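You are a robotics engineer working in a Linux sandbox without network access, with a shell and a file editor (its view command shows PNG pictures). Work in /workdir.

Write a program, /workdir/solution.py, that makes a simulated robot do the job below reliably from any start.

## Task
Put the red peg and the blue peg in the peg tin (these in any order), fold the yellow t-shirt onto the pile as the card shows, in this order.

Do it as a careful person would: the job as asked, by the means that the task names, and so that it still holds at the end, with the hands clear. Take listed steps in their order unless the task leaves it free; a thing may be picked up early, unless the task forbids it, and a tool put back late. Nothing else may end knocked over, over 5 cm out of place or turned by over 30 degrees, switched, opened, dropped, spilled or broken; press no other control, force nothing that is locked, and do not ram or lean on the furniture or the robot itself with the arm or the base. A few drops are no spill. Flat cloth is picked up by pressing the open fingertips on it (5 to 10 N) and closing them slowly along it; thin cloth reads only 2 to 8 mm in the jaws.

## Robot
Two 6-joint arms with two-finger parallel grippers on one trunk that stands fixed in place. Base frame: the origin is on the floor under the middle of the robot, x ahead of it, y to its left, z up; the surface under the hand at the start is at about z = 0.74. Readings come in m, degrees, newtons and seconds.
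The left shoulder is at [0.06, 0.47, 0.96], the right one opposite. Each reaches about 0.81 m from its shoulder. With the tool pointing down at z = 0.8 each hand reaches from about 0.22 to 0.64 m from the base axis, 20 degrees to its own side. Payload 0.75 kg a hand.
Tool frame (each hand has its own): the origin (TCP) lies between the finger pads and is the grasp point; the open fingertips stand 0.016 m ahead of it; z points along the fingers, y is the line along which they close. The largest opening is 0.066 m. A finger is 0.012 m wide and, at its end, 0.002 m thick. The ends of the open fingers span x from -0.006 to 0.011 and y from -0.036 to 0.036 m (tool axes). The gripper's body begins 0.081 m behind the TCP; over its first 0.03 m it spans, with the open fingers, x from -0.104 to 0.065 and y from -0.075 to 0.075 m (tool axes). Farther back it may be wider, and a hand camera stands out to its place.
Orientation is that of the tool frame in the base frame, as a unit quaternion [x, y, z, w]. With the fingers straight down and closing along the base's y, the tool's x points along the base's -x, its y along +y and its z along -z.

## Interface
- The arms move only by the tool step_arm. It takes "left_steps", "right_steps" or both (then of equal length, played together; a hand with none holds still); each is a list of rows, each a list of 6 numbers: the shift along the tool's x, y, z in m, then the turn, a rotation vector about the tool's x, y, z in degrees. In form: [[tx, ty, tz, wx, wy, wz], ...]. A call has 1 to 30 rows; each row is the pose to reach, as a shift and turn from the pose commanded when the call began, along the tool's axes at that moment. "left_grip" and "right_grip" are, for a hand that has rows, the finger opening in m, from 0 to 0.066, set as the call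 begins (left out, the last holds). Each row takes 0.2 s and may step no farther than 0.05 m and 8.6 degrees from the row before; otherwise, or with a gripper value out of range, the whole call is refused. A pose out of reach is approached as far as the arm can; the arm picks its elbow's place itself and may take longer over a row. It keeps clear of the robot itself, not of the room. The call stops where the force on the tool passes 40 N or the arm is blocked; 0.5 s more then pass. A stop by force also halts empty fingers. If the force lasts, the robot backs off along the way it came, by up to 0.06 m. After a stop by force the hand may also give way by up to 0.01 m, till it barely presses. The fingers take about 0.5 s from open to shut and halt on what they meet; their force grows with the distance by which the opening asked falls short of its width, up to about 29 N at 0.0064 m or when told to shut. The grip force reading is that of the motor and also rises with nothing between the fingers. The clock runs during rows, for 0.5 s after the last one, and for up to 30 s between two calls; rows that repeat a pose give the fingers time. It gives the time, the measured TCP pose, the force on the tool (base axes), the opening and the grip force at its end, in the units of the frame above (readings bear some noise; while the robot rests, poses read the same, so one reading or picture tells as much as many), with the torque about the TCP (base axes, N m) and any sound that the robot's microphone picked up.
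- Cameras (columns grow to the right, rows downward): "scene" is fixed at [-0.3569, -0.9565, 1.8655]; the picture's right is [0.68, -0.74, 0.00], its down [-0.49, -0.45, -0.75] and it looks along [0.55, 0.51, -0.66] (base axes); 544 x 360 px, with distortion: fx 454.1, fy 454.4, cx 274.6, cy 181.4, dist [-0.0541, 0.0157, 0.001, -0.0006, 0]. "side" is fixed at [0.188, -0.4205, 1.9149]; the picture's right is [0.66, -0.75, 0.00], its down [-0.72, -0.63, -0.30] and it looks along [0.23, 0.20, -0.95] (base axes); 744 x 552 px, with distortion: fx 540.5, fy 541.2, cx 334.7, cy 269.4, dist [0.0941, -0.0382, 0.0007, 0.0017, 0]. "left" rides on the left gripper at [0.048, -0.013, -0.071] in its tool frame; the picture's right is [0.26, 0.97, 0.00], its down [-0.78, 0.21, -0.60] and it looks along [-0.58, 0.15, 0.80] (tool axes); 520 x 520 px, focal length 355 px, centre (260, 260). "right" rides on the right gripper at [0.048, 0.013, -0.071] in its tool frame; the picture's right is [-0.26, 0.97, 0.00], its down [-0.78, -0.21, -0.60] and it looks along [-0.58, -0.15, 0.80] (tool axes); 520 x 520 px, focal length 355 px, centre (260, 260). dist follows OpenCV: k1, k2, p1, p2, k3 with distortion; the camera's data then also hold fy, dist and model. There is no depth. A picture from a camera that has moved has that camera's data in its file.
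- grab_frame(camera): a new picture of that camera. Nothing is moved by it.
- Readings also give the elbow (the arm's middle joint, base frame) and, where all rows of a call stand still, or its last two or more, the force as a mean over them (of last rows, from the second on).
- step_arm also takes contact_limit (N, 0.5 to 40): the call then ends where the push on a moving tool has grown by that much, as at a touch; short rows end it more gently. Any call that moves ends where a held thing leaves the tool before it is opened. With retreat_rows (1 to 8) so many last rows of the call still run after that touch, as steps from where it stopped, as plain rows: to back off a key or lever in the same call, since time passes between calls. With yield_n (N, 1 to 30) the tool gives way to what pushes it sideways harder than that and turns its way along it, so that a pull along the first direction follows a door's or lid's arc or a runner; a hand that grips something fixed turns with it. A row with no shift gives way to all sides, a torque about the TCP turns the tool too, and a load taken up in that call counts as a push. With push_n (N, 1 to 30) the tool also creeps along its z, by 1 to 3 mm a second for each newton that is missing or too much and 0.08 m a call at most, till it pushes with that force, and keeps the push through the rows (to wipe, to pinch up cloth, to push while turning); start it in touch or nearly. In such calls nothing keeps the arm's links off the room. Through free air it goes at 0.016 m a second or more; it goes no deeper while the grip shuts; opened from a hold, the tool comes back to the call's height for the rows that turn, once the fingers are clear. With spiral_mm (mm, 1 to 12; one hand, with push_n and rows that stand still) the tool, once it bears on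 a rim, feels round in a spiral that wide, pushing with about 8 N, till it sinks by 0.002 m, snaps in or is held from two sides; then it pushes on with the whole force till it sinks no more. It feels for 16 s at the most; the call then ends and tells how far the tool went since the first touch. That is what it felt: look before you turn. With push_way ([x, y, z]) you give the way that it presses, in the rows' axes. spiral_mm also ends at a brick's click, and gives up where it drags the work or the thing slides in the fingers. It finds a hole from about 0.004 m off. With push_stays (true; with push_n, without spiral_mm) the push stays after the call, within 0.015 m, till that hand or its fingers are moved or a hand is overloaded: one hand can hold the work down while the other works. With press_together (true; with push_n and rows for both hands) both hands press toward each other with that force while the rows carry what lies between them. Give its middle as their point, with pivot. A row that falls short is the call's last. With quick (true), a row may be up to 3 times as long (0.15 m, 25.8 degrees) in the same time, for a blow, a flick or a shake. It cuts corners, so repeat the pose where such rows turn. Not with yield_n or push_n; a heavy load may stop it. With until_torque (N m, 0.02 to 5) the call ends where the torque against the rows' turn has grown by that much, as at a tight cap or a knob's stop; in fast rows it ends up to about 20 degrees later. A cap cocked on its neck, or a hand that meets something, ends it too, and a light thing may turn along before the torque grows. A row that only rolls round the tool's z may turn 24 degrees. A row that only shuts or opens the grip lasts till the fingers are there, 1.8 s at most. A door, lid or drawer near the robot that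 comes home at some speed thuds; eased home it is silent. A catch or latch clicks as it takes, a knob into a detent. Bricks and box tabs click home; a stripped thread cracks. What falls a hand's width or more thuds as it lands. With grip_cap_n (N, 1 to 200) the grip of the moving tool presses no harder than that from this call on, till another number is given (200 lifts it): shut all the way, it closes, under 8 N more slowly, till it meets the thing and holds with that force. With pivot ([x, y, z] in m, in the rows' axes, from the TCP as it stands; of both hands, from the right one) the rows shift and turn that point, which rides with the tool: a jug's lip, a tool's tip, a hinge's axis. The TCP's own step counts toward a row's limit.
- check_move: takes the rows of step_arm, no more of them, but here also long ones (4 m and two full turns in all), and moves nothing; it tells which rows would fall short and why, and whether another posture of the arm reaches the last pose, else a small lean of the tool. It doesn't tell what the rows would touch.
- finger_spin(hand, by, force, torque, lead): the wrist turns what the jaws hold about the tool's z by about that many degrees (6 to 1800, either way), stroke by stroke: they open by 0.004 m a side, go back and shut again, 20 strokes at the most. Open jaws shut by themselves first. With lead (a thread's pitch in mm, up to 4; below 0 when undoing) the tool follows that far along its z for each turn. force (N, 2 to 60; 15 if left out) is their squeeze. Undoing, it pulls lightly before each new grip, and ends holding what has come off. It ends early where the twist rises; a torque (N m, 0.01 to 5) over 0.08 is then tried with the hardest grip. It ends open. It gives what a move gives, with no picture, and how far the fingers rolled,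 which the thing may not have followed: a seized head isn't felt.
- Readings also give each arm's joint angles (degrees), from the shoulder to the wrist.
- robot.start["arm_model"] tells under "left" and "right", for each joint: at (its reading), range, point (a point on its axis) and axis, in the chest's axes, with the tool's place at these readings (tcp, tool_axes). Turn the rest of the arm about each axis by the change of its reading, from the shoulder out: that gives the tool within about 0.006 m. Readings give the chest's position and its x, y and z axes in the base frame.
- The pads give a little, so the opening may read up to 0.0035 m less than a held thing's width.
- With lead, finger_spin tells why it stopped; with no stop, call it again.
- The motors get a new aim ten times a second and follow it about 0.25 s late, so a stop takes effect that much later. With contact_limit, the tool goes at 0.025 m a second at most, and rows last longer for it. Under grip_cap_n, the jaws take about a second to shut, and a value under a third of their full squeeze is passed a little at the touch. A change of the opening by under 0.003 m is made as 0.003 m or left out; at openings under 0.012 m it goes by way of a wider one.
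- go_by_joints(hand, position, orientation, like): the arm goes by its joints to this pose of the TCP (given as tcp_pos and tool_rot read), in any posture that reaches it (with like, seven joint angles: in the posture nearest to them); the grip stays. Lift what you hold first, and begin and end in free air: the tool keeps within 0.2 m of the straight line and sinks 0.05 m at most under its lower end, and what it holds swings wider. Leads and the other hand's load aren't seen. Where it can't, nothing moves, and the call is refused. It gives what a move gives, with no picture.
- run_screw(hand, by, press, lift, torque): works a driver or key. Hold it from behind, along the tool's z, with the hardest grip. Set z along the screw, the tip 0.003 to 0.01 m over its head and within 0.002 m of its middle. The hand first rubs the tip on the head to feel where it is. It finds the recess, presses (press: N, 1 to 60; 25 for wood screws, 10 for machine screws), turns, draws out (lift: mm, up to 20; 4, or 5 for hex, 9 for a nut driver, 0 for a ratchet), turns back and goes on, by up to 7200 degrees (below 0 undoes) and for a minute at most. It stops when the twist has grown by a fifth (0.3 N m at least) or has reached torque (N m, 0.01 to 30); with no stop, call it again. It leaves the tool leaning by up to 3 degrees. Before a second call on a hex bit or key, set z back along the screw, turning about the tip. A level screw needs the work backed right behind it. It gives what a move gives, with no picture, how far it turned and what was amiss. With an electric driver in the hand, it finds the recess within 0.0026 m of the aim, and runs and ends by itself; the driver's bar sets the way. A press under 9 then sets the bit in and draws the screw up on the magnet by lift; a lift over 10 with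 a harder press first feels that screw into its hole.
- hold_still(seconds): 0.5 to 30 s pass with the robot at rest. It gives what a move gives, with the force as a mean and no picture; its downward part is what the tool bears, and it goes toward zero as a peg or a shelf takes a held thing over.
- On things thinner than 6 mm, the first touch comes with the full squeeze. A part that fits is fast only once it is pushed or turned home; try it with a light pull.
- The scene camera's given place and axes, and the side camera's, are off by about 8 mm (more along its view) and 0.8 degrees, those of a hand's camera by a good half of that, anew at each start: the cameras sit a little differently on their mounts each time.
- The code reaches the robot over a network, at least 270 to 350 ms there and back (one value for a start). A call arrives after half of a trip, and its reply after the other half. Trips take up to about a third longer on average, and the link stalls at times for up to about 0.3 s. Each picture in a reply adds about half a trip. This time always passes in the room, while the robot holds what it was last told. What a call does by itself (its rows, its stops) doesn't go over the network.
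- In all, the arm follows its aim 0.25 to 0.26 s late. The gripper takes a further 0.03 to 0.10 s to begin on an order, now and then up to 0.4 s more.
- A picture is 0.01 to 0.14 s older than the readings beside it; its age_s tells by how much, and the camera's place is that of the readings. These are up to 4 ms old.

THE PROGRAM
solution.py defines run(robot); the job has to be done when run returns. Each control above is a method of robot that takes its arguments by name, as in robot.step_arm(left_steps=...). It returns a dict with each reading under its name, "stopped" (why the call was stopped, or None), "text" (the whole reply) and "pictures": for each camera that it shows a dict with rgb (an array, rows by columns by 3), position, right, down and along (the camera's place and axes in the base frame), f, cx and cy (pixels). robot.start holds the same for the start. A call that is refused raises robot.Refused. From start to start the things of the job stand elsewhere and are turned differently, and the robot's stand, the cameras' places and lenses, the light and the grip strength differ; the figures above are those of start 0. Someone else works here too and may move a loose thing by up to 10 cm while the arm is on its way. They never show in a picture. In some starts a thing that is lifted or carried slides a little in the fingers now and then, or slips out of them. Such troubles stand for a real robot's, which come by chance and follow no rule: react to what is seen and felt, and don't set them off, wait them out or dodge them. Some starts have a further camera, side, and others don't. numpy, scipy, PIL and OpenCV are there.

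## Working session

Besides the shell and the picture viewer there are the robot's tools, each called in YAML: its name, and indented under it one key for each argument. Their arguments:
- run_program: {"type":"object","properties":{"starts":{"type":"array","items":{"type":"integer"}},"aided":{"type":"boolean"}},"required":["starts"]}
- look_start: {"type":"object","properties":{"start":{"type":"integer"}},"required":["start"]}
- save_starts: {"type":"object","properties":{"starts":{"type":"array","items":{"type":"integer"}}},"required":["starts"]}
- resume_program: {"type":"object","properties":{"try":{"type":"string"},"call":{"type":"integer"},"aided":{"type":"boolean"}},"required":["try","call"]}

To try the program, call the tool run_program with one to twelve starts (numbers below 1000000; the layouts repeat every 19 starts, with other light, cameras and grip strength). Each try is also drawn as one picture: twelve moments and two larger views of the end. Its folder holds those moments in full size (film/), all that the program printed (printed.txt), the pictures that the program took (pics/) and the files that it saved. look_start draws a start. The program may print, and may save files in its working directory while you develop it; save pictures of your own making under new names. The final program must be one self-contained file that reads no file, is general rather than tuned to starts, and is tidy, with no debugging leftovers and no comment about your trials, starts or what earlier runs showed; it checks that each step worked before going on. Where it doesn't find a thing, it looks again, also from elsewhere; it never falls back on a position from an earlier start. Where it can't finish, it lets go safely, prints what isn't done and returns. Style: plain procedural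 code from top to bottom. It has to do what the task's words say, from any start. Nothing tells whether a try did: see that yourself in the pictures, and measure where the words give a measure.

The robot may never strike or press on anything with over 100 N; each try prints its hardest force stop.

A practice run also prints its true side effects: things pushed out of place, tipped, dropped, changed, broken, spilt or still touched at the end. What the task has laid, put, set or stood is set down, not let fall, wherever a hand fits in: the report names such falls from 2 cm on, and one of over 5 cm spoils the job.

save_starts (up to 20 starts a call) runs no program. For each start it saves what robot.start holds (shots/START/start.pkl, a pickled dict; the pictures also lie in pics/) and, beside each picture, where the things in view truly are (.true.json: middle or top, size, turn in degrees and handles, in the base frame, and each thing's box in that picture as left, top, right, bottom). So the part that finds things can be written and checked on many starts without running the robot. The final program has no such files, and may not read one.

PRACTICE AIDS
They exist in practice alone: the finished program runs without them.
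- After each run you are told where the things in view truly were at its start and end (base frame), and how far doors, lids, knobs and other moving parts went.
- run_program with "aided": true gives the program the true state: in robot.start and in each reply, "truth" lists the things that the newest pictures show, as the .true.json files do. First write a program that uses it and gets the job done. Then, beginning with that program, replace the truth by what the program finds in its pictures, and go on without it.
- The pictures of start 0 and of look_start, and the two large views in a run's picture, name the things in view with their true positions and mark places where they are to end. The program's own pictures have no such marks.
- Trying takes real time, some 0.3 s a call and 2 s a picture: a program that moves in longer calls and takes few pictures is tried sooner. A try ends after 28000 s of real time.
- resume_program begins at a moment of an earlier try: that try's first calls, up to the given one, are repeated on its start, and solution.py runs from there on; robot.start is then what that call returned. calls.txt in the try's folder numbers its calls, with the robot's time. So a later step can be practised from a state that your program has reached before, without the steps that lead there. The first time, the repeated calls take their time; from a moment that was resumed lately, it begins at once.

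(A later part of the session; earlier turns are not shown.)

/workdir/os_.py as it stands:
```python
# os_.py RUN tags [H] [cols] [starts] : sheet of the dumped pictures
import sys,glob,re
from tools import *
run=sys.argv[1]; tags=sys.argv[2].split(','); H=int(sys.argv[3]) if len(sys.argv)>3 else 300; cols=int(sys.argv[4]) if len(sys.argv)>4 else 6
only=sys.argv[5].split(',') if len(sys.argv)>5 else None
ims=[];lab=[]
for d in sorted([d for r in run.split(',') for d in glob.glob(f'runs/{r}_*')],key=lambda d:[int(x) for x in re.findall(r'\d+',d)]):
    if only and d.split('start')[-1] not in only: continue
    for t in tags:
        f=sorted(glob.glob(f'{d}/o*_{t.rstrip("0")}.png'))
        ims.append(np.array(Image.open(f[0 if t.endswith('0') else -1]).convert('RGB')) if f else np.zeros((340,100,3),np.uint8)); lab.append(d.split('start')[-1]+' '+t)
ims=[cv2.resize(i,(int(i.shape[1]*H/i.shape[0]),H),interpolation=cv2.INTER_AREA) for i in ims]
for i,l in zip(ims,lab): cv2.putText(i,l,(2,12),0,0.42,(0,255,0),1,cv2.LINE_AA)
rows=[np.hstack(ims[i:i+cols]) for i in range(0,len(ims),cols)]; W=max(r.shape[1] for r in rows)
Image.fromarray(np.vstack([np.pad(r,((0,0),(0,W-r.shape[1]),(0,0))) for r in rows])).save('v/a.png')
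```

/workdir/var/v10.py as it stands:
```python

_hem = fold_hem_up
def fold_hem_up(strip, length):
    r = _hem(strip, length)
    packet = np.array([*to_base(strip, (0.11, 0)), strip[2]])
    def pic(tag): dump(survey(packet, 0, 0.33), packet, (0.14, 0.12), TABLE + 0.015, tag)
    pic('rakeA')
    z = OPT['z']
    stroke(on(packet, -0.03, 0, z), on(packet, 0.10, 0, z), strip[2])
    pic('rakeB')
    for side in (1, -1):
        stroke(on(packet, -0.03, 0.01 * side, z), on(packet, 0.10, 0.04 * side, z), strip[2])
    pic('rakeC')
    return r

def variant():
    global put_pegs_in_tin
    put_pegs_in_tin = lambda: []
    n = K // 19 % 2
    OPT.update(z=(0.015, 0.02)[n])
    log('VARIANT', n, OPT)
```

View /workdir/v/a.png

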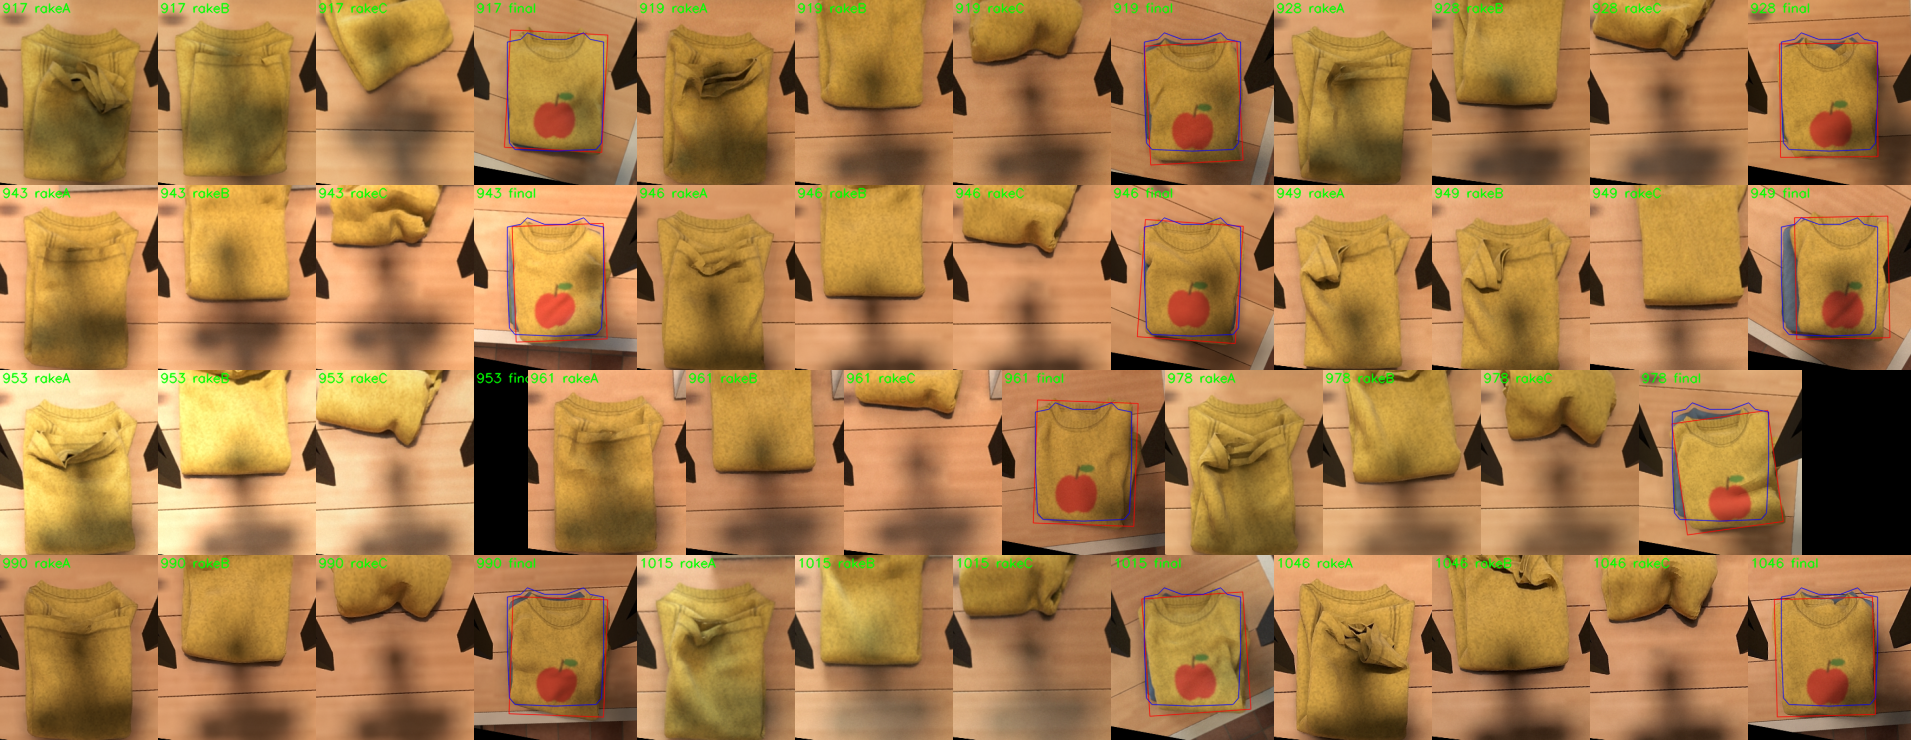

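```bash
cd /workdir
for k in 917 949 919 1015 946; do echo == $k; grep -A12 "fold_hem_up" runs/024_start$k/log.txt | cut -c1-150 | sed 's/      mv //' | head -6;  grep -B3 "fold_hem_up" runs/024_start$k/log.txt | head -3| cut -c1-150 | sed 's/      mv //'; done; python3 os_.py 024 rakeA,packet0 230 8
```

```text
== 917
146.6 #89 fold_hem_up([ 0.405 -0.328  1.334],0.4156) -> True
t=149.9 #90 p=[ 0.4949 -0.3034  0.984 ] d=[-1  0  1] F=[-13.8, -5.0, -2.6] gap=0.0657  
t=152.4 #92 p=[ 0.4834 -0.3248  0.8085] d=[-2  2 -3] F=[6.4, 1.9, -3.2] gap=0.0657  
t=156.0 #93 p=[ 0.6104 -0.3234  0.787 ] d=[ -4   0 -14] F=[-2.2, -0.6, -3.9] gap=0.0657  
t=158.0 #94 p=[ 0.4962 -0.3028  0.9691] d=[  0   1 -13] F=[3.7, 1.6, -4.0] gap=0.0657  
t=160.5 #96 p=[ 0.4856 -0.3172  0.8101] d=[ 1 -1 -1] F=[5.9, 1.4, -1.3] gap=0.0657  
t=139.1 #87 p=[ 0.5043 -0.3169  0.793 ] d=[2 0 6] F=[0.3, 0.7, 3.4] gap=0.0062  
t=145.5 #88 p=[ 0.53   -0.3155  0.7965] d=[-2  1  1] F=[-8.8, -3.5, 1.6] gap=0.0252  
t=146.6 #89 p=[ 0.527  -0.3167  0.8115] d=[ -5   0 -14] F=[0.1, 1.6, -4.1] gap=0.0252  
== 949
143.0 #85 fold_hem_up([ 0.568 -0.295 -0.565],0.4259) -> True
t=146.3 #86 p=[ 0.5761 -0.2837  0.9464] d=[  2   1 -15] F=[17.7, 6.1, 1.2] gap=0.066  
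t=148.7 #88 p=[ 0.6446 -0.2929  0.8173] d=[-1  3  1] F=[2.2, 1.4, 2.9] gap=0.066  
t=150.5 #89 p=[ 0.6496 -0.2924  0.7768] d=[0 0 0] F=[-6.2, -1.6, 3.4] gap=0.066 STOP Noneright hand out of reach, approached as far as the ar
t=152.6 #90 p=[ 0.5774 -0.2887  0.9435] d=[  3  -4 -17] F=[1.9, 0.1, -4.5] gap=0.066  
t=154.9 #92 p=[ 0.6468 -0.288   0.82  ] d=[ 2 -2  4] F=[-5.9, -1.7, 2.0] gap=0.066  
t=139.8 #83 p=[ 0.6484 -0.2811  0.7888] d=[-6  6  3] F=[-5.1, -1.7, 3.5] gap=0.0058  
t=141.6 #84 p=[ 0.6823 -0.2851  0.793 ] d=[-2  2 -1] F=[-10.4, -3.7, 2.0] gap=0.0247  
t=143.0 #85 p=[ 0.6823 -0.2846  0.8082] d=[ -2   3 -16] F=[16.7, 6.0, -2.4] gap=0.0247  
== 919
150.8 #84 fold_hem_up([ 0.462 -0.246 -2.221],0.4256) -> True
t=154.0 #85 p=[ 0.5172 -0.2335  0.9598] d=[  1  -3 -17] F=[1.5, 1.3, -4.2] gap=0.0655  
t=156.4 #87 p=[ 0.5413 -0.2479  0.8124] d=[0 1 1] F=[2.9, 0.6, 4.2] gap=0.0655  
t=160.2 #88 p=[ 0.6634 -0.252   0.7875] d=[ -4   2 -13] F=[-9.4, -2.6, -1.7] gap=0.0655  
t=162.4 #89 p=[ 0.5166 -0.2326  0.9597] d=[  0  -2 -17] F=[3.9, 2.1, -3.3] gap=0.0655  
t=164.7 #91 p=[ 0.5409 -0.2365  0.8133] d=[-1  2  2] F=[0.5, 0.4, 3.0] gap=0.0655  
t=143.4 #82 p=[ 0.5541 -0.2415  0.7875] d=[ 0 -1  0] F=[2.3, 2.1, 3.1] gap=0.0063  
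t=149.8 #83 p=[ 0.5807 -0.2401  0.7921] d=[-4  1 -3] F=[-13.3, -6.0, 1.6] gap=0.0255  
t=150.8 #84 p=[ 0.5759 -0.2421  0.8044] d=[ -8  -1 -21] F=[1.4, 0.7, -4.1] gap=0.0255  
== 1015
133.0 #81 fold_hem_up([ 0.463 -0.245 -0.981],0.4256) -> True
t=136.0 #82 p=[ 0.5177 -0.2302  0.9586] d=[  1  -2 -19] F=[3.4, 1.3, -3.9] gap=0.066  
t=138.3 #84 p=[ 0.5426 -0.2443  0.8196] d=[0 2 4] F=[1.6, -0.3, 3.0] gap=0.066  
t=142.1 #85 p=[ 0.6634 -0.2471  0.7908] d=[ -5   1 -15] F=[-7.4, -2.6, -2.2] gap=0.066  
t=144.1 #86 p=[ 0.5174 -0.2286  0.9594] d=[  0   0 -18] F=[2.9, 0.7, -3.5] gap=0.066  
t=146.4 #88 p=[ 0.5419 -0.2345  0.8185] d=[-1  2  2] F=[1.9, 0.5, 2.8] gap=0.066  
t=130.3 #79 p=[ 0.5549 -0.2373  0.7857] d=[ 0  0 -1] F=[5.0, 1.5, 0.9] gap=0.0066  
t=131.9 #80 p=[ 0.5826 -0.2363  0.793 ] d=[-3  2 -2] F=[-13.5, -5.9, 0.3] gap=0.0248  
t=133.0 #81 p=[ 0.5781 -0.238   0.8048] d=[ -7   0 -20] F=[2.2, 1.2, -4.5] gap=0.0248  
== 946
139.7 #81 fold_hem_up([ 0.467 -0.206 -1.766],0.4291) -> True
t=143.0 #82 p=[ 0.4965 -0.1941  0.9535] d=[  0  -1 -17] F=[2.1, 0.2, -3.7] gap=0.0659  
t=145.2 #84 p=[ 0.5457 -0.207   0.8202] d=[-1  1  4] F=[2.7, 1.1, 2.6] gap=0.0659  
t=149.1 #85 p=[ 0.6619 -0.214   0.7787] d=[ -8  -2 -26] F=[7.0, 3.4, -4.9] gap=0.0659  
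t=151.4 #86 p=[ 0.4962 -0.194   0.9535] d=[ -1  -1 -17] F=[0.9, 0.4, -3.9] gap=0.0659  
t=153.7 #88 p=[ 0.5475 -0.1955  0.8181] d=[1 3 2] F=[2.4, 1.1, 3.5] gap=0.0659  
t=136.9 #79 p=[ 0.557  -0.1963  0.7882] d=[0 3 1] F=[2.1, -0.3, 3.0] gap=0.0062  
t=138.6 #80 p=[ 0.5867 -0.1985  0.7938] d=[ 0  2 -1] F=[-13.5, -6.6, 0.8] gap=0.0252  
t=139.7 #81 p=[ 0.5825 -0.201   0.8033] d=[ -4   0 -22] F=[2.4, 1.0, -4.5] gap=0.0252  
```

View /workdir/v/a.png

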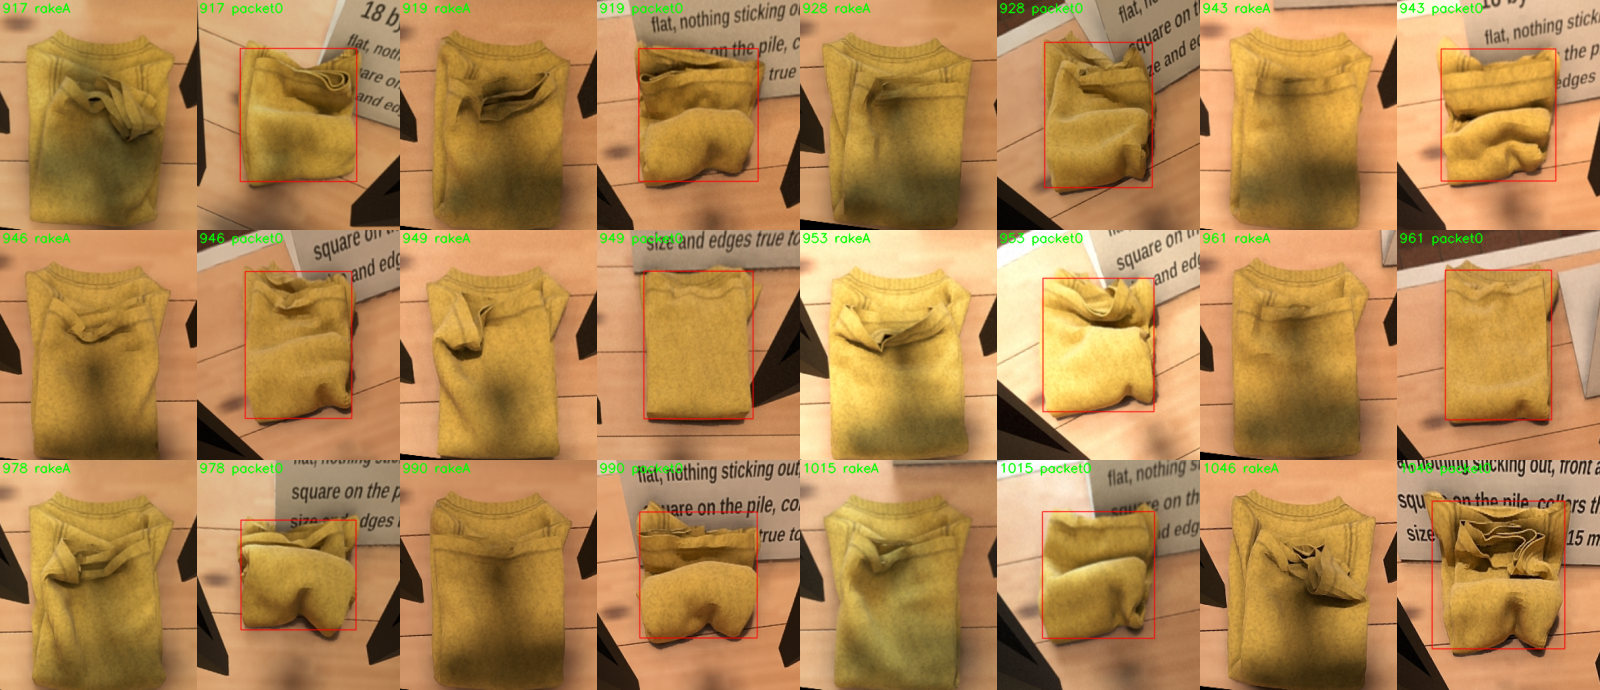

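```bash
cd /workdir; wc -l src/*; cat src/a_head.py src/c_move.py
```

```text
   37 src/a_head.py
  269 src/b_see.py
  159 src/c_move.py
  119 src/d_pegs.py
  342 src/e_shirt.py
   64 src/z_dev.py
  990 total
"""Puts two pegs in their tin, then folds a t-shirt onto a pile.

The left hand does the pegs and the right hand the shirt.  Everything is found with the hand
cameras: first from above, then from close by just before the fingers touch it.
"""
import cv2
import numpy as np
from scipy.optimize import least_squares
from scipy.spatial.transform import Rotation

TABLE = 0.74
UP = np.array([0.0, 0.0, 1.0])
OPEN = 0.066
TIP = 0.016                                     # the fingertips stand this far ahead of the TCP
SHOULDER = {"left": np.array([0.06, 0.47, 0.96]), "right": np.array([0.06, -0.47, 0.96])}
MIRROR = {"left": -1, "right": 1}

# Outlines in each thing's own frame.  For garments the first axis runs from hem to collar.
HALF_SHIRT = [(0.0, 0.168), (0.262, 0.168), (0.249, 0.21), (0.342, 0.262), (0.415, 0.14),
              (0.435, 0.075), (0.45, 0.06), (0.435, 0.0)]
SHIRT = np.array(HALF_SHIRT + [(u, -v) for u, v in HALF_SHIRT[-2::-1]])
NECK = np.array([0.44, 0.06])                   # the left end of the collar
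SLEEVE_GRIP = np.array([0.317, 0.209])          # the place pinched on the left sleeve
SLEEVE_ANGLE = 27.3
HALF_FOLDED = [(-0.108, 0.0), (-0.105, 0.075), (-0.093, 0.085), (0.0, 0.089), (0.093, 0.089), (0.098, 0.064),
               (0.11, 0.052), (0.098, 0.02)]
FOLDED = np.array(HALF_FOLDED + [(u, -v) for u, v in HALF_FOLDED[:0:-1]])
TIN = np.array([(0.07, 0.035), (-0.07, 0.035), (-0.07, -0.035), (0.07, -0.035)])
TIN_RIM = TABLE + 0.035
PEG_TOP = TABLE + 0.016
PILE_TOP = TABLE + 0.042

# The open fingers in the right hand's picture, tip corner first; the left hand's is its mirror image.
FINGERS = [np.array([(141, 222), (155, 248), (103, 580), (-60, 580), (-60, 326)]),
           np.array([(378, 165), (381, 198), (580, 560), (580, 179)])]

state = {}


# ---------------------------------------------------------------- arms

def facing(heading, tilt=0.0, roll=0.0):
    """Fingers down, closing across the heading; tilt swings their tips toward the heading."""
    return (Rotation.from_euler("ZY", [heading, -tilt], degrees=True).as_matrix() @ np.diag([-1.0, 1, -1])
            @ Rotation.from_euler("z", roll, degrees=True).as_matrix())


def leaning(orientation, direction, angle):
    """The same orientation with the fingertips swung toward a direction."""
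    return Rotation.from_rotvec(np.radians(angle) * at_height(unit(direction - 90), 0)).as_matrix() @ orientation


def between(first, second, share):
    return first @ Rotation.from_rotvec(Rotation.from_matrix(first.T @ second).as_rotvec() * share).as_matrix()


def tips_at(point, orientation):
    """The tool's pose that puts the middle between its fingertips at a point."""
    return np.asarray(point, float) - TIP * orientation[:, 2], orientation


def as_read(hand, position, orientation):
    return position, wrist_error(hand, position, orientation).T @ orientation


def joint_angles(hand, position, orientation):
    """Shoulder, elbow and wrist pitch for a pose as it is read."""
    upper, fore = 0.3059, 0.3
    wrist = position - 0.2 * orientation[:, 2] - SHOULDER[hand]
    radius = np.hypot(wrist[0], wrist[1])
    elbow = np.arccos(np.clip((wrist @ wrist - upper ** 2 - fore ** 2) / (2 * upper * fore), -1, 1))
    shoulder = np.arctan2(radius, wrist[2]) - np.arctan2(fore * np.sin(elbow), upper + fore * np.cos(elbow))
    forearm = at_height(wrist[:2] / radius * np.sin(shoulder + elbow), np.cos(shoulder + elbow))
    return np.degrees([shoulder, elbow, np.arccos(forearm @ orientation[:, 2])]) + [-11.3, 11.3, 0]


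def feasible(hand, position, orientation):
    """Whether the arm reaches a pose with the gripper's body clear of the robot's stand."""
    read = as_read(hand, position, orientation)[1]
    shoulder, elbow, wrist = joint_angles(hand, position, read)
    corners = np.array([(x, y, -0.081) for x in (-0.104, 0.065) for y in (-0.075, 0.075)])
    body = np.concatenate([corners @ orientation.T, corners @ read.T]) + position
    return shoulder < 68 and elbow > 30 and wrist < 122 and bool(np.all((body[:, 0] > 0.175) | (body[:, 2] > 0.92)))


def upright(hand, points, heading, roll=0.0, tilt=0.0):
    """The orientation at a heading, as near to a tilt as may be, with which the fingertips reach all the points."""
    choices = [facing(heading, tilt + change, roll) for change in sorted(range(-20, 91), key=abs)]
    return next((c for c in choices if all(feasible(hand, *tips_at(p, c)) for p in points)), choices[0])


def reading(hand):
    reply = state["reply"]
    return np.array(reply[hand + "_tcp_pos"]), Rotation.from_quat(reply[hand + "_tool_rot"]).as_matrix()


def aim(hand):
    """The pose last commanded."""
    position, orientation = state[hand]
    return position, wrist_error(hand, position, orientation) @ orientation


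def gap(hand):
    return state["reply"][hand + "_finger_gap"]


def move(hand, poses, step=0.045, grip=None, hold=0):
    """Takes the tool through poses, slowly where its joints have far to go.  Tells whether it got there."""
    rows = [state[hand]]
    for pose in poses:
        (p0, r0), (p1, r1) = rows[-1], as_read(hand, *pose)
        shares = np.linspace(0, 1, 21)
        joints = np.array([joint_angles(hand, p0 + (p1 - p0) * s, between(r0, r1, s)) for s in shares])
        least = max(np.linalg.norm(p1 - p0) / step, np.degrees(Rotation.from_matrix(r0.T @ r1).magnitude()) / 8.4) / 20
        cost = np.concatenate([[0], np.cumsum(np.maximum(np.abs(np.diff(joints[:, :2], axis=0)).max(1) / 8, least + 1e-9))])
        count = max(1, int(np.ceil(cost[-1] - 1e-6)))
        rows += [(p0 + (p1 - p0) * s, between(r0, r1, s))
                 for s in np.interp(np.linspace(0, cost[-1], count + 1)[1:], cost, shares)]
    rows = (rows[1:] or rows) + rows[-1:] * hold
    for first in range(0, len(rows), 30):
        p0, r0 = state[hand]
        order = {hand + "_steps": [[*(r0.T @ (p - p0)).tolist(),
                                    *Rotation.from_matrix(r0.T @ r).as_rotvec(degrees=True).tolist()]
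                                   for p, r in rows[first:first + 30]]}
        if grip is not None:
            order[hand + "_grip"] = float(grip)
        reply = state["reply"] = state["robot"].step_arm(**order)
        if reply["stopped"] or "out of reach" in reply["text"]:
            state[hand] = reading(hand)
            return False
        state[hand] = rows[first:first + 30][-1]
    return True


def travel(hand, position, orientation, grip=OPEN):
    """Goes to a pose by a way that stays well over the table and what is on it."""
    here, turned = aim(hand)
    safe = TABLE + 0.12
    way = []
    if np.linalg.norm((position - here)[:2]) > 0.05 or position[2] > safe:
        if here[2] < safe - 0.01:
            way.append((at_height(here[:2] - 0.02 * unit(bearing(here - SHOULDER[hand])), safe), turned))
        if position[2] < safe - 0.01:
            way.append((at_height(position, safe), orientation))
    if not move(hand, way + [(position, orientation)], grip=grip):
        move(hand, [(position, orientation)], step=0.025, grip=grip)


def lag(hand):
    """How far the tool is short of its command, sideways."""
    return at_height(state[hand][0] - reading(hand)[0], 0)


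def softness(position):
    """How far the right hand gives way upward for each newton."""
    return np.sum((position - SHOULDER["right"])[:2] ** 2) / 210


def press(position, orientation, force):
    """Lowers the right hand, coming from just above, till it presses with this force at about this pose.

    Gives the offset from that pose that it is then aiming at.
    """
    move("right", [(position + UP * 0.012, orientation)], step=0.012)
    idle = state["reply"]["right_force"][2]
    offset = 0.7 * lag("right") - UP * 0.6 * force * softness(position)
    for _ in range(8):
        move("right", [(position + offset, orientation)], step=0.006)
        missing = force - max(state["reply"]["right_force"][2] - idle, 0)
        if missing < 2:
            break
        offset = offset - UP * np.clip(missing * softness(position), 0.002, 0.008)
    return aim("right")[0] - position


def take_picture(hand):
    reply = state["reply"] = {**state["reply"], **state["robot"].grab_frame(camera=hand)}
    return make_view(hand, reply["pictures"][hand], *reading(hand))


def look(hand, point, distance, heading=None):
    """Aims the hand's camera at a point, as nearly from above as the arm allows, and takes a picture."""
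    heading = bearing(point - SHOULDER[hand]) if heading is None else heading
    offset = np.array([0.048 - 0.44 * distance, (0.013 - 0.115 * distance) * MIRROR[hand], 0.89 * distance - 0.071])
    for tilt in range(-20, 50, 3):
        orientation = facing(heading, tilt)
        if feasible(hand, point - orientation @ offset, orientation):
            break
    travel(hand, point - orientation @ offset, orientation)
    return take_picture(hand)


def hover(hand, point, orientation, height=0.06):
    """Holds the open fingertips over a point and takes a picture."""
    travel(hand, *tips_at(point + UP * height, orientation))
    return take_picture(hand)
```

```bash
cd /workdir; cat src/e_shirt.py; cat src/z_dev.py; cat build.sh; cat var/common.py var/v10.py
```

```text
# ---------------------------------------------------------------- shirt

OPT = dict(hv=0.004, cvl=0.022, rise=None, knots=[(0.04, 0.025, 3), (0.2, 0.07, -12), (0.4, 0.125, -25), (0.6, 0.145, -25), (0.8, 0.125, -20), (0.93, 0.08, -10), (1, 0.03, 0)], via=[(0.115, 0.145, 1), (0.02, 0.12, 1), (-0.04, 0.092, 1)], F=0.086, cv=0.022, hem_end=0.32, ht=7, hw=0.066, hf=0.8, hh=0.19, dist=0.27, h=0.15, over=0.10, a1=18, P=0, P2=0, follow=0.7, extra=0.012, du=0.0, lead=0.19)


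def on(pose, u, v, height=0.0):
    """The base point over a place given in a pose's frame."""
    return at_height(to_base(pose, (u, v)), TABLE + height)


def way(heading):
    return at_height(unit(heading), 0)


def arc(start, end, first, last, rise, count):
    """Fingertip poses along a half ellipse from one point to another."""
    shares = np.linspace(0, 1, count + 1)[1:]
    return [tips_at(start + (end - start) * (1 - np.cos(np.pi * s)) / 2 + UP * rise * np.sin(np.pi * s),
                    between(first, last, (1 - np.cos(np.pi * s)) / 2)) for s in shares]


def carry_hem(path):
    return carry(path, 0.03)


def holds_cloth():
    return gap("right") > 0.0012


def carry(path, step):
    """Takes the pinched cloth along a path, going on more slowly after a stop.  Tells whether it is still held."""
    for _ in range(3):
        if move("right", path, step=step):
            break
        nearest = int(np.argmin([np.linalg.norm(position - reading("right")[0]) for position, _ in path]))
        path, step = path[min(nearest + 1, len(path) - 1):], 0.6 * step
    return holds_cloth()


def let_go(shift, opening):
    """Opens the right hand a little and brushes the fingers off the cloth."""
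    position, orientation = aim("right")
    move("right", [(position, orientation), (position + shift, orientation)], step=0.011, grip=opening)
    position, orientation = aim("right")
    move("right", [(position + UP * 0.03, orientation)], step=0.03)


def survey(pose, u, distance):
    return look("right", on(pose, u, 0), distance, pose[2] + 8)


def close_edge(edge, outward, orientation, z):
    """Looks at an edge of the cloth from just over it and gives where it really is."""
    view = hover("right", edge - 0.015 * way(outward), orientation, 0.065)
    offset = edge_offset(view, edge, outward, z)
    return edge if offset is None else edge + offset * way(outward)


def pinch_edge(edge, inward, orientation, opening, follow, stages):
    """With one finger on the table just outside an edge and one on the cloth, scoops up all its layers.

    While the fingers close, the hand follows the inner one by this share.  Gives the point where they meet.
    """
    across = orientation[:, 1] * -np.sign(orientation[:, 1] @ inward)

    def outer_tip(width):
        return edge + inward * ((opening - width) * -(across @ inward) * follow - 0.008)

    def stance(width, offset):
        return tips_at(outer_tip(width) - across * width / 2 + offset, orientation)

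    move("right", [stance(opening, UP * 0.03)], grip=opening)
    offset = press(*stance(opening, 0), 5.5)
    for width in stages:
        move("right", [stance(width, offset)], step=0.02, grip=width)
        offset = offset + UP * softness(edge) * max(state["reply"]["right_force"][2] - 15, 0)
    move("right", [stance(0.006, offset)], step=0.02, grip=0.0, hold=2)
    return outer_tip(0.006)


def pinch_flat(grip, inward, orientation):
    """Lays the open fingertips astride a flat edge, sweeps the outer one in to `grip` and pinches there."""
    position = tips_at(grip - 0.02 * inward, orientation)[0]
    move("right", [(position + UP * 0.03, orientation)], grip=0.04)
    offset = press(position, orientation, 6)
    move("right", [(position + offset + 0.02 * inward, orientation)], step=0.007, hold=1)
    move("right", [], grip=0.0, hold=3)
    if not holds_cloth():
        let_go(UP * 0.02, 0.04)
        return False
    return True


def slide(pose, goal, u, v, height):
    """Lays the open fingertips on the cloth at (u, v) and slides it over the table from one pose to another."""
    start, end = on(pose, u, v, height), on(goal, u, v, height)
    first, last = upright("right", [start, start + UP * 0.05], pose[2]), upright("right", [end], goal[2])
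    travel("right", *tips_at(start + UP * 0.045, first))
    move("right", [tips_at(start, first)], step=0.012)
    end = end + 0.008 * (end - start) / max(np.linalg.norm(end - start), 0.02)
    move("right", [tips_at(end, last)], step=0.02, hold=1)
    move("right", [tips_at(end + UP * 0.045, last)], step=0.025)


def over_sleeve(shirt, side):
    """A close view of a sleeve.  side: 1 left, -1 right."""
    heading = shirt[2] + SLEEVE_ANGLE * side
    point = on(shirt, *SLEEVE_GRIP * [1, side]) + 0.02 * way(heading + 90 * side) - 0.03 * way(heading)
    return hover("right", point, upright("right", [point + UP * 0.1], heading), 0.1)


def locate_shirt():
    """Finds the open shirt, and calibrates the right wrist on it."""
    for spot in ((0.42, -0.25), (0.45, -0.1), (0.45, -0.4), (0.55, -0.25)):
        shirt = find_shirt(look("right", at_height(spot, TABLE), 0.5, 12))
        if shirt is None:
            continue
        close = over_sleeve(shirt, -1)
        near = find_sleeve(close, shirt, -1)
        if near is None:
            continue
        left = look("right", on(near, 0.26, 0.19), 0.3)
        above = survey(near, 0.2, 0.48)
        far = find_shirt(above)
        if far is not None:
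            return calibrate([above, close, left], far, near, "yellow", SHIRT, TABLE + 0.002)
    return None


def locate_pile():
    """Finds the pile from above, then from nearer."""
    for spot in ((0.44, -0.66), (0.44, -0.52), (0.5, -0.8), (0.58, -0.6)):
        pile = find_pile(look("right", at_height(spot, TABLE), 0.42))
        if pile is not None:
            pile = find_pile(look("right", at_height(pile, PILE_TOP), 0.3, pile[2] + 5))
        if pile is not None:
            return pile
    return None


def fold_corner(shirt, side):
    """Takes a corner of the hem to just beyond the shirt's middle."""
    inward = way(shirt[2] - 90 * side)
    edge = on(shirt, 0.035, 0.167 * side)
    first = upright("right", [edge + UP * z + inward * d for z in (-0.01, 0.06) for d in (0, 0.03)], shirt[2])
    for _ in range(3):
        grip = close_edge(edge, shirt[2] + 90 * side, first, TABLE + 0.002) + 0.025 * inward
        if pinch_flat(grip, inward, first):
            end = grip + (0.167 - 0.05 + (OPT["cv"] if side < 0 else OPT["cvl"])) * inward + UP * 0.015
            held = carry(arc(grip + UP * 0.006, end, first, upright("right", [end + 0.03 * inward], shirt[2]), 0.03, 6), 0.02)
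            let_go(0.03 * inward + UP * 0.004, 0.02)
            return held
    return False


def fold_sleeve(shirt, side):
    """Lays a sleeve, which has swung toward the hem with its corner, on the shirt's middle."""
    seen = turned(shirt, NECK * [1, side], 17 * side)
    for _ in range(3):
        found = find_sleeve(over_sleeve(seen, side), seen, side, range(-18, 19, 3))
        if found is None:
            continue
        seen = found
        heading = seen[2] + SLEEVE_ANGLE * side
        grip, inward = on(seen, *SLEEVE_GRIP * [1, side]), way(heading - 90 * side)
        first = upright("right", [grip - UP * 0.015 - inward * d for d in (0, 0.02)], heading)
        if pinch_flat(grip, inward, first):
            reach = SLEEVE_GRIP[1] - OPT["F"]
            end = on(shirt, SLEEVE_GRIP[0] - 0.005, (OPT["F"] - reach + 0.02) * side, 0.017)
            beyond, brush = end + 0.008 * way(shirt[2]) + UP * 0.007, 0.03 * way(shirt[2] - 90 * side) + UP * 0.004
            last = upright("right", [beyond, end + brush], shirt[2] - SLEEVE_ANGLE * side)
            held = carry(arc(grip + UP * 0.008, beyond, first, last, 0.4 * reach, 8) + [tips_at(end, last)], 0.02)
            let_go(brush, 0.02)
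            return held
    return False


def working_place(shirt, pile):
    """Where the half folded shirt should lie so that its left sleeve and its hem are within reach."""
    goal = shirt.copy()
    corners = to_base(pile, FOLDED)
    while (np.linalg.norm(to_base(goal, (0.28, 0.175)) - SHOULDER["right"][:2]) > 0.675
           and to_own(goal, corners)[:, 1].max() < -0.15):
        goal[1] -= 0.005
    return goal


def gather(strip, u, amount):
    """Draws the hem toward the collar by pushing up a loose pleat, while the front finger holds the cloth at u."""
    front, along = on(strip, u, 0, 0.004), way(strip[2])
    orientation = upright("right", [front - 0.04 * along], strip[2], -90)
    travel("right", *tips_at(front - along * OPEN / 2 + UP * 0.04, orientation))
    offset = press(*tips_at(front - along * OPEN / 2, orientation), 5.5)
    for width in (OPEN - amount / 2, OPEN - amount):
        move("right", [tips_at(front - along * width / 2 + offset, orientation)], step=0.02, grip=width)
    move("right", [tips_at(front - along * width / 2 + UP * 0.05, orientation)], step=0.02)


def fold_hem_up(strip, length):
    """Pinches the hem's middle and rolls it forward, low over the shirt, to the shoulders."""
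    hem, along = on(strip, -length / 2, OPT["hv"], 0.001), way(strip[2])
    end = on(strip, OPT["hem_end"] + 0.025 - length / 2, OPT["hv"] + 0.005, 0.001)
    for u in (-0.03, -0.06, -0.09):
        short = 0.28 - hem[0]
        if short > 0.008:
            gather(strip, u, min(short + 0.004, 0.045))
            hem = hem + along * min(short, 0.04)
    for _ in range(3):
        hem = close_edge(hem, strip[2] + 180, upright("right", [hem + 0.015 * along + UP * 0.065], strip[2], -90), TABLE + 0.004)
        first = upright("right", [hem + (OPT["hw"] / 2 - 0.017) * along], strip[2], -90, OPT["ht"])
        log("HEMTILT", round(np.degrees(np.arcsin(first[:, 2] @ along))), hem[0].round(3))
        grip = pinch_edge(hem, along, first, OPT["hw"], OPT["hf"], OPT["hw"] * np.array([0.8, 0.6, 0.4, 0.25]))
        if gap("right") > 0.002:
            break
        let_go(UP * 0.02, 0.05)
    else:
        return False
    path = []
    for share, height, tilt in OPT["knots"]:
        point = grip + (end - (grip - hem) - grip) * share + UP * height
        path.append(tips_at(point, upright("right", [point, point + 0.03 * along], strip[2], -90, tilt)))
    log("PITCH", [round(np.degrees(np.arcsin(o[:, 2] @ along))) for _, o in path])
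    held = carry_hem(path)
    let_go(0.03 * along + UP * 0.008, 0.025)
    return held


def stroke(start, end, heading):
    """Draws the open fingertips lightly over the cloth, to lay flat what stands up."""
    first, last = upright("right", [start, start + UP * 0.04], heading), upright("right", [end, end + UP * 0.03], heading)
    travel("right", *tips_at(start + UP * 0.04, first))
    trail = state["right"][0] - reading("right")[0]
    move("right", [tips_at(start + 0.5 * trail, first), tips_at(end + 0.5 * trail, last), tips_at(end + UP * 0.03, last)], step=0.015)


def turning_place(pile, table_edge):
    """Where the folded shirt should lie before it is turned over: square with the pile, on its left."""
    goal = np.array([*to_base(pile, (0, OPT["dist"])), pile[2]])
    goal[0] += max(0.0, table_edge - to_base(goal, FOLDED)[:, 0].min())
    return goal


def turning_path(packet, width, depth, pile, tilt, slant):
    """Tool poses that stand the folded shirt up on its right edge and draw it, turned over, onto the pile."""
    span = width - depth
    stops = [(packet, -width / 2 + span * (1 - share), 0.005 + OPT["h"] * height, -20 + (20 + min(slant, 20)) * share)
             for share, height in ((0, 0), (0.08, 0.17), (0.35, 0.5), (0.7, 0.82), (1, 1))]
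    stops += [(pile, v, z, slant * share) for v, z, share in OPT["via"]]
    stops += [(pile, depth - width / 2 - OPT["extra"], 0.06, slant), (pile, -width / 2 - OPT["extra"] - 0.015, 0.07, slant)]
    return [tips_at(on(pose, OPT["du"], v, z), leaning(facing(pose[2], tilt), pose[2] + 90, lean)) for pose, v, z, lean in stops]


def turn_onto_pile(packet, width, pile):
    """Pinches the folded shirt's left edge, swings it up and over, and lays it down across the pile."""
    for tilt, slant in sorted(((t, s) for t in range(0, 34, 3) for s in range(OPT['a1'], -1, -6)), key=lambda pair: 1.5 * pair[0] - pair[1]):
        path = turning_path(packet, width, 0.028, pile, tilt, slant)
        if all(feasible("right", *pose) for pose in path):
            break
    first, inward = path[0][1], way(packet[2] - 90)
    for _ in range(3):
        edge = close_edge(on(packet, OPT["du"], width / 2, 0.001), packet[2] + 90, first, TABLE + 0.008)
        grip = pinch_edge(edge, inward, first, OPEN, OPT["follow"], [0.05, 0.035, 0.022])
        if gap("right") > 0.004:
            break
        let_go(UP * 0.02, OPEN)
    else:
        return False
    packet = np.array([*(edge + inward * width / 2)[:2], packet[2]])
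    path = turning_path(packet, width, (grip - edge) @ inward, pile, tilt, slant)
    log('TURN', tilt, slant)
    held = carry(path[1:-1], 0.03)
    let_go(path[-1][0] - path[-2][0], 0.035)
    return held


def fold_shirt():
    """Gives None when the shirt lies folded on the pile, else what is amiss."""
    shirt = locate_shirt()
    if shirt is None:
        return "the t-shirt was not found"
    pile = locate_pile()
    if pile is None:
        return "the pile was not found"
    table_edge = shirt[0] - 0.02

    if not (fold_corner(shirt, -1) and fold_sleeve(shirt, -1)):
        return "the right side could not be folded in"
    for attempt in range(3):
        shirt = find_shirt(look("right", on(shirt, 0.19, 0.05), 0.48, shirt[2] + 8), -0.04)
        if shirt is None:
            return "the t-shirt lost its shape in the first fold"
        goal = working_place(shirt, pile)
        if np.linalg.norm(goal[:2] - shirt[:2]) < 0.018 or attempt == 2:
            break
        for u in (0.33, 0.11):
            slide(shirt, goal, u, -0.04, -0.002)
        shirt = goal
    if not (fold_corner(shirt, 1) and fold_sleeve(shirt, 1)):
        return "the left side could not be folded in"

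    strip = np.array([*to_base(shirt, (0.22, 0)), shirt[2]])
    found = measure_cloth(survey(strip, -0.03, 0.48), TABLE + 0.006, strip)
    if found is None:
        return "the t-shirt was lost from sight"
    strip, size, _ = found
    if not fold_hem_up(strip, size[0]):
        return "the hem could not be held"

    packet = np.array([*to_base(strip, (0.11, 0)), strip[2]])
    goal = turning_place(pile, table_edge)
    for attempt in range(3):
        found = measure_cloth(survey(packet, 0, 0.36), TABLE + 0.012, packet)
        if found is None:
            return "the t-shirt was lost from sight"
        packet, size, _ = found
        if (np.linalg.norm(goal[:2] - packet[:2]) < 0.03 and abs(goal[2] - packet[2]) < 10) or attempt == 2:
            break
        slide(packet, goal, 0, 0, 0.006)
        packet = goal
    pile = find_pile(look("right", at_height(pile, PILE_TOP), 0.3, pile[2] + 5))
    if pile is None:
        pile = locate_pile()
    if not turn_onto_pile(packet, size[1], pile):
        return "the folded t-shirt could not be held"
    found = measure_cloth(look("right", at_height(pile, PILE_TOP), 0.36, pile[2] + 5), PILE_TOP + 0.012, pile)
    return None


def run(robot):
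    state.clear()
    state.update(robot=robot, reply=robot.start)
    for hand in SHOULDER:
        state[hand] = reading(hand)
    travel("right", np.array([0.36, -0.45, 1.08]), facing(0))
    for colour in put_pegs_in_tin():
        print("Not done: the", colour, "peg is not in the tin.")
    travel("left", np.array([0.33, 0.4, 1.05]), facing(0))
    problem = fold_shirt()
    if problem:
        print("Not done:", problem + ".")


# ---- development hooks
import os, re, time, pickle
np.set_printoptions(precision=4, suppress=True, linewidth=200)
K = int(re.search(r'start(\d+)', os.getcwd()).group(1)) if 'start' in os.getcwd() else 0
def log(*a):
    with open('log.txt', 'a') as f: print(*a, file=f)
def _short(x):
    if isinstance(x, dict): return 'view'
    if isinstance(x, (tuple, list)): return '(' + ','.join(_short(y) for y in x) + ')' if len(x) < 6 else '[..]'
    if isinstance(x, np.ndarray): return str(x.round(3)) if x.size <= 3 else '#'
    return f'{x:.4f}' if isinstance(x, float) else str(x)
def _trace(name):
    f = globals()[name]
    def g(*a, **k):
        r = f(*a, **k); log(f"{state['reply']['time']:.1f} #{state.get('calls',0)} {name}{_short(a)} -> {_short(r)}"); return r
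    globals()[name] = g
_move = move
def move(hand, poses, **k):
    r = _move(hand, poses, **k); y = state['reply']; p = reading(hand)[0]
    log(f"      mv t={y['time']:.1f} #{state.get('calls',0)} p={p} d={((p-state[hand][0])*1000).round().astype(int)} F={y[hand+'_force']} gap={gap(hand)}", '' if r else 'STOP ' + str(y['stopped']) + ' '.join(l for l in y['text'].split('\n') if 'out of reach' in l), [l for l in y['text'].split('\n') if 'sound' in l.lower() or 'heard' in l] or '')
    return r
def dump(view, pose, reach, z, tag, outl=()):
    pts, own = plane(pose, reach, 0.001); im = sample(view, 'rgb', pts, z).copy()
    for o, c in outl:
        q = (to_own(np.array(pose), o) - own[0, 0]) / 0.001; cv2.polylines(im, [np.round(q[:, ::-1] * 16).astype(np.int32)], True, c, 1, cv2.LINE_AA, shift=4)
    state['n'] = state.get('n', 0) + 1; cv2.imwrite(f"o{state['n']:02d}_{tag}.png", im[::-1, ::-1, ::-1])
_mc = measure_cloth
def measure_cloth(view, z, guess):
    r = _mc(view, z, guess)
    if r is not None:
        box = to_base(r[0], np.array([(1, 1), (1, -1), (-1, -1), (-1, 1)]) * r[1] / 2)
        if z > PILE_TOP:
            dump(view, guess, (0.17, 0.15), z, 'final', [(box, (255, 0, 0)), (to_base(guess, FOLDED), (0, 0, 255))]); log('FINAL', (to_own(guess, r[0]) * 1000).round(), round(r[0][2] - guess[2], 1), (r[1] * 1000).round(), round(len(r[2]) * 4e-6 / np.prod(r[1]), 3))
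        elif r[1][0] > 0.33: dump(view, r[0], (0.25, 0.15), z, 'strip', [(box, (255, 0, 0))])
        else: dump(view, r[0], (0.17, 0.15), z, 'packet', [(box, (255, 0, 0))])
    return r
_fs = find_shirt
def find_shirt(view, left_of=-1.0):
    r = _fs(view, left_of)
    if left_of > -1 and r is not None: dump(view, (*to_base(r, (0.22, 0.06)), r[2]), (0.25, 0.22), TABLE + .003, 'half', [(to_base(r, SHIRT), (255, 0, 0))])
    return r
_fsl = find_sleeve
def find_sleeve(view, shirt, side, *a):
    r = _fsl(view, shirt, side, *a)
    if a: dump(view, (*to_base(shirt, (0.3, 0.19 * side)), shirt[2]), (0.11, 0.11), TABLE + .003, 'sl' + 'RxL'[side + 1], [(to_base(shirt, SHIRT), (255, 0, 0))] + ([] if r is None else [(to_base(r, SHIRT), (0, 0, 255))]))
    return r
_cal = calibrate
def calibrate(views, *a):
    r = _cal(views, *a); log('ERR', views[0]['hand'], state[views[0]['hand'] + '_error']); return r
for _n in 'find_tin find_peg in_tin carry_peg calibrate gather find_shirt find_sleeve find_pile fold_corner fold_sleeve press slide measure_cloth edge_offset pinch_edge fold_hem_up turn_onto_pile'.split(): _trace(_n)
class _Count:
    def __init__(s, r): s.r = r; s.start = r.start; s.Refused = r.Refused
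    def step_arm(s, **k): state['calls'] = state.get('calls', 0) + 1; return s.r.step_arm(**k)
    def grab_frame(s, **k): state['calls'] = state.get('calls', 0) + 1; return s.r.grab_frame(**k)
_tp = take_picture
def take_picture(hand):
    v = _tp(hand); y = state['reply']
    pickle.dump((hand, y['pictures'][hand], reading(hand), state.get(hand + '_error', np.zeros(3))), open(f"v{state['calls']:03d}.pkl", 'wb')); return v
_run = run
def run(robot):
    if 'variant' in globals(): variant()
    _run(_Count(robot))
#!/bin/bash
# build.sh [variant file] : dev build;  build.sh final : clean build
cd /workdir
if [ "$1" = final ]; then cat src/[a-e]_*.py > solution.py; else cat src/[a-e]_*.py src/z_dev.py $1 > solution.py; fi
python3 -c "import ast;ast.parse(open('solution.py').read())" && wc -l solution.py

def watch(target, heading=-70, distance=0.42, tilt=35):
    orientation = facing(heading, tilt)
    offset = np.array([0.048 - 0.44 * distance, -(0.013 - 0.115 * distance), 0.89 * distance - 0.071])
    travel("left", np.array(target) - orientation @ offset, orientation)

def snap(tag, cam='left'):
    im = state['robot'].grab_frame(camera=cam)['pictures'][cam]['rgb']; state['n'] = state.get('n', 0) + 1
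    if cam == 'left': im = im[::-1, ::-1][130:, 30:490]
    cv2.imwrite(f"o{state['n']:02d}_{tag}.png", np.ascontiguousarray(im[..., ::-1]))

def filmed(path, tag, at, **k):
    last = 0
    for n, i in enumerate(list(at) + [len(path)]):
        ok = move("right", path[last:i], **k); last = i
        if i < len(path): snap(tag + str(n + 1))
    return ok

_mc2 = measure_cloth
def measure_cloth(*a):
    r = _mc2(*a)
    if r is not None: state['size'] = r[1]
    return r

_hem = fold_hem_up
def fold_hem_up(strip, length):
    r = _hem(strip, length)
    packet = np.array([*to_base(strip, (0.11, 0)), strip[2]])
    def pic(tag): dump(survey(packet, 0, 0.33), packet, (0.14, 0.12), TABLE + 0.015, tag)
    pic('rakeA')
    z = OPT['z']
    stroke(on(packet, -0.03, 0, z), on(packet, 0.10, 0, z), strip[2])
    pic('rakeB')
    for side in (1, -1):
        stroke(on(packet, -0.03, 0.01 * side, z), on(packet, 0.10, 0.04 * side, z), strip[2])
    pic('rakeC')
    return r

def variant():
    global put_pegs_in_tin
    put_pegs_in_tin = lambda: []
    n = K // 19 % 2
    OPT.update(z=(0.015, 0.02)[n])
    log('VARIANT', n, OPT)
```

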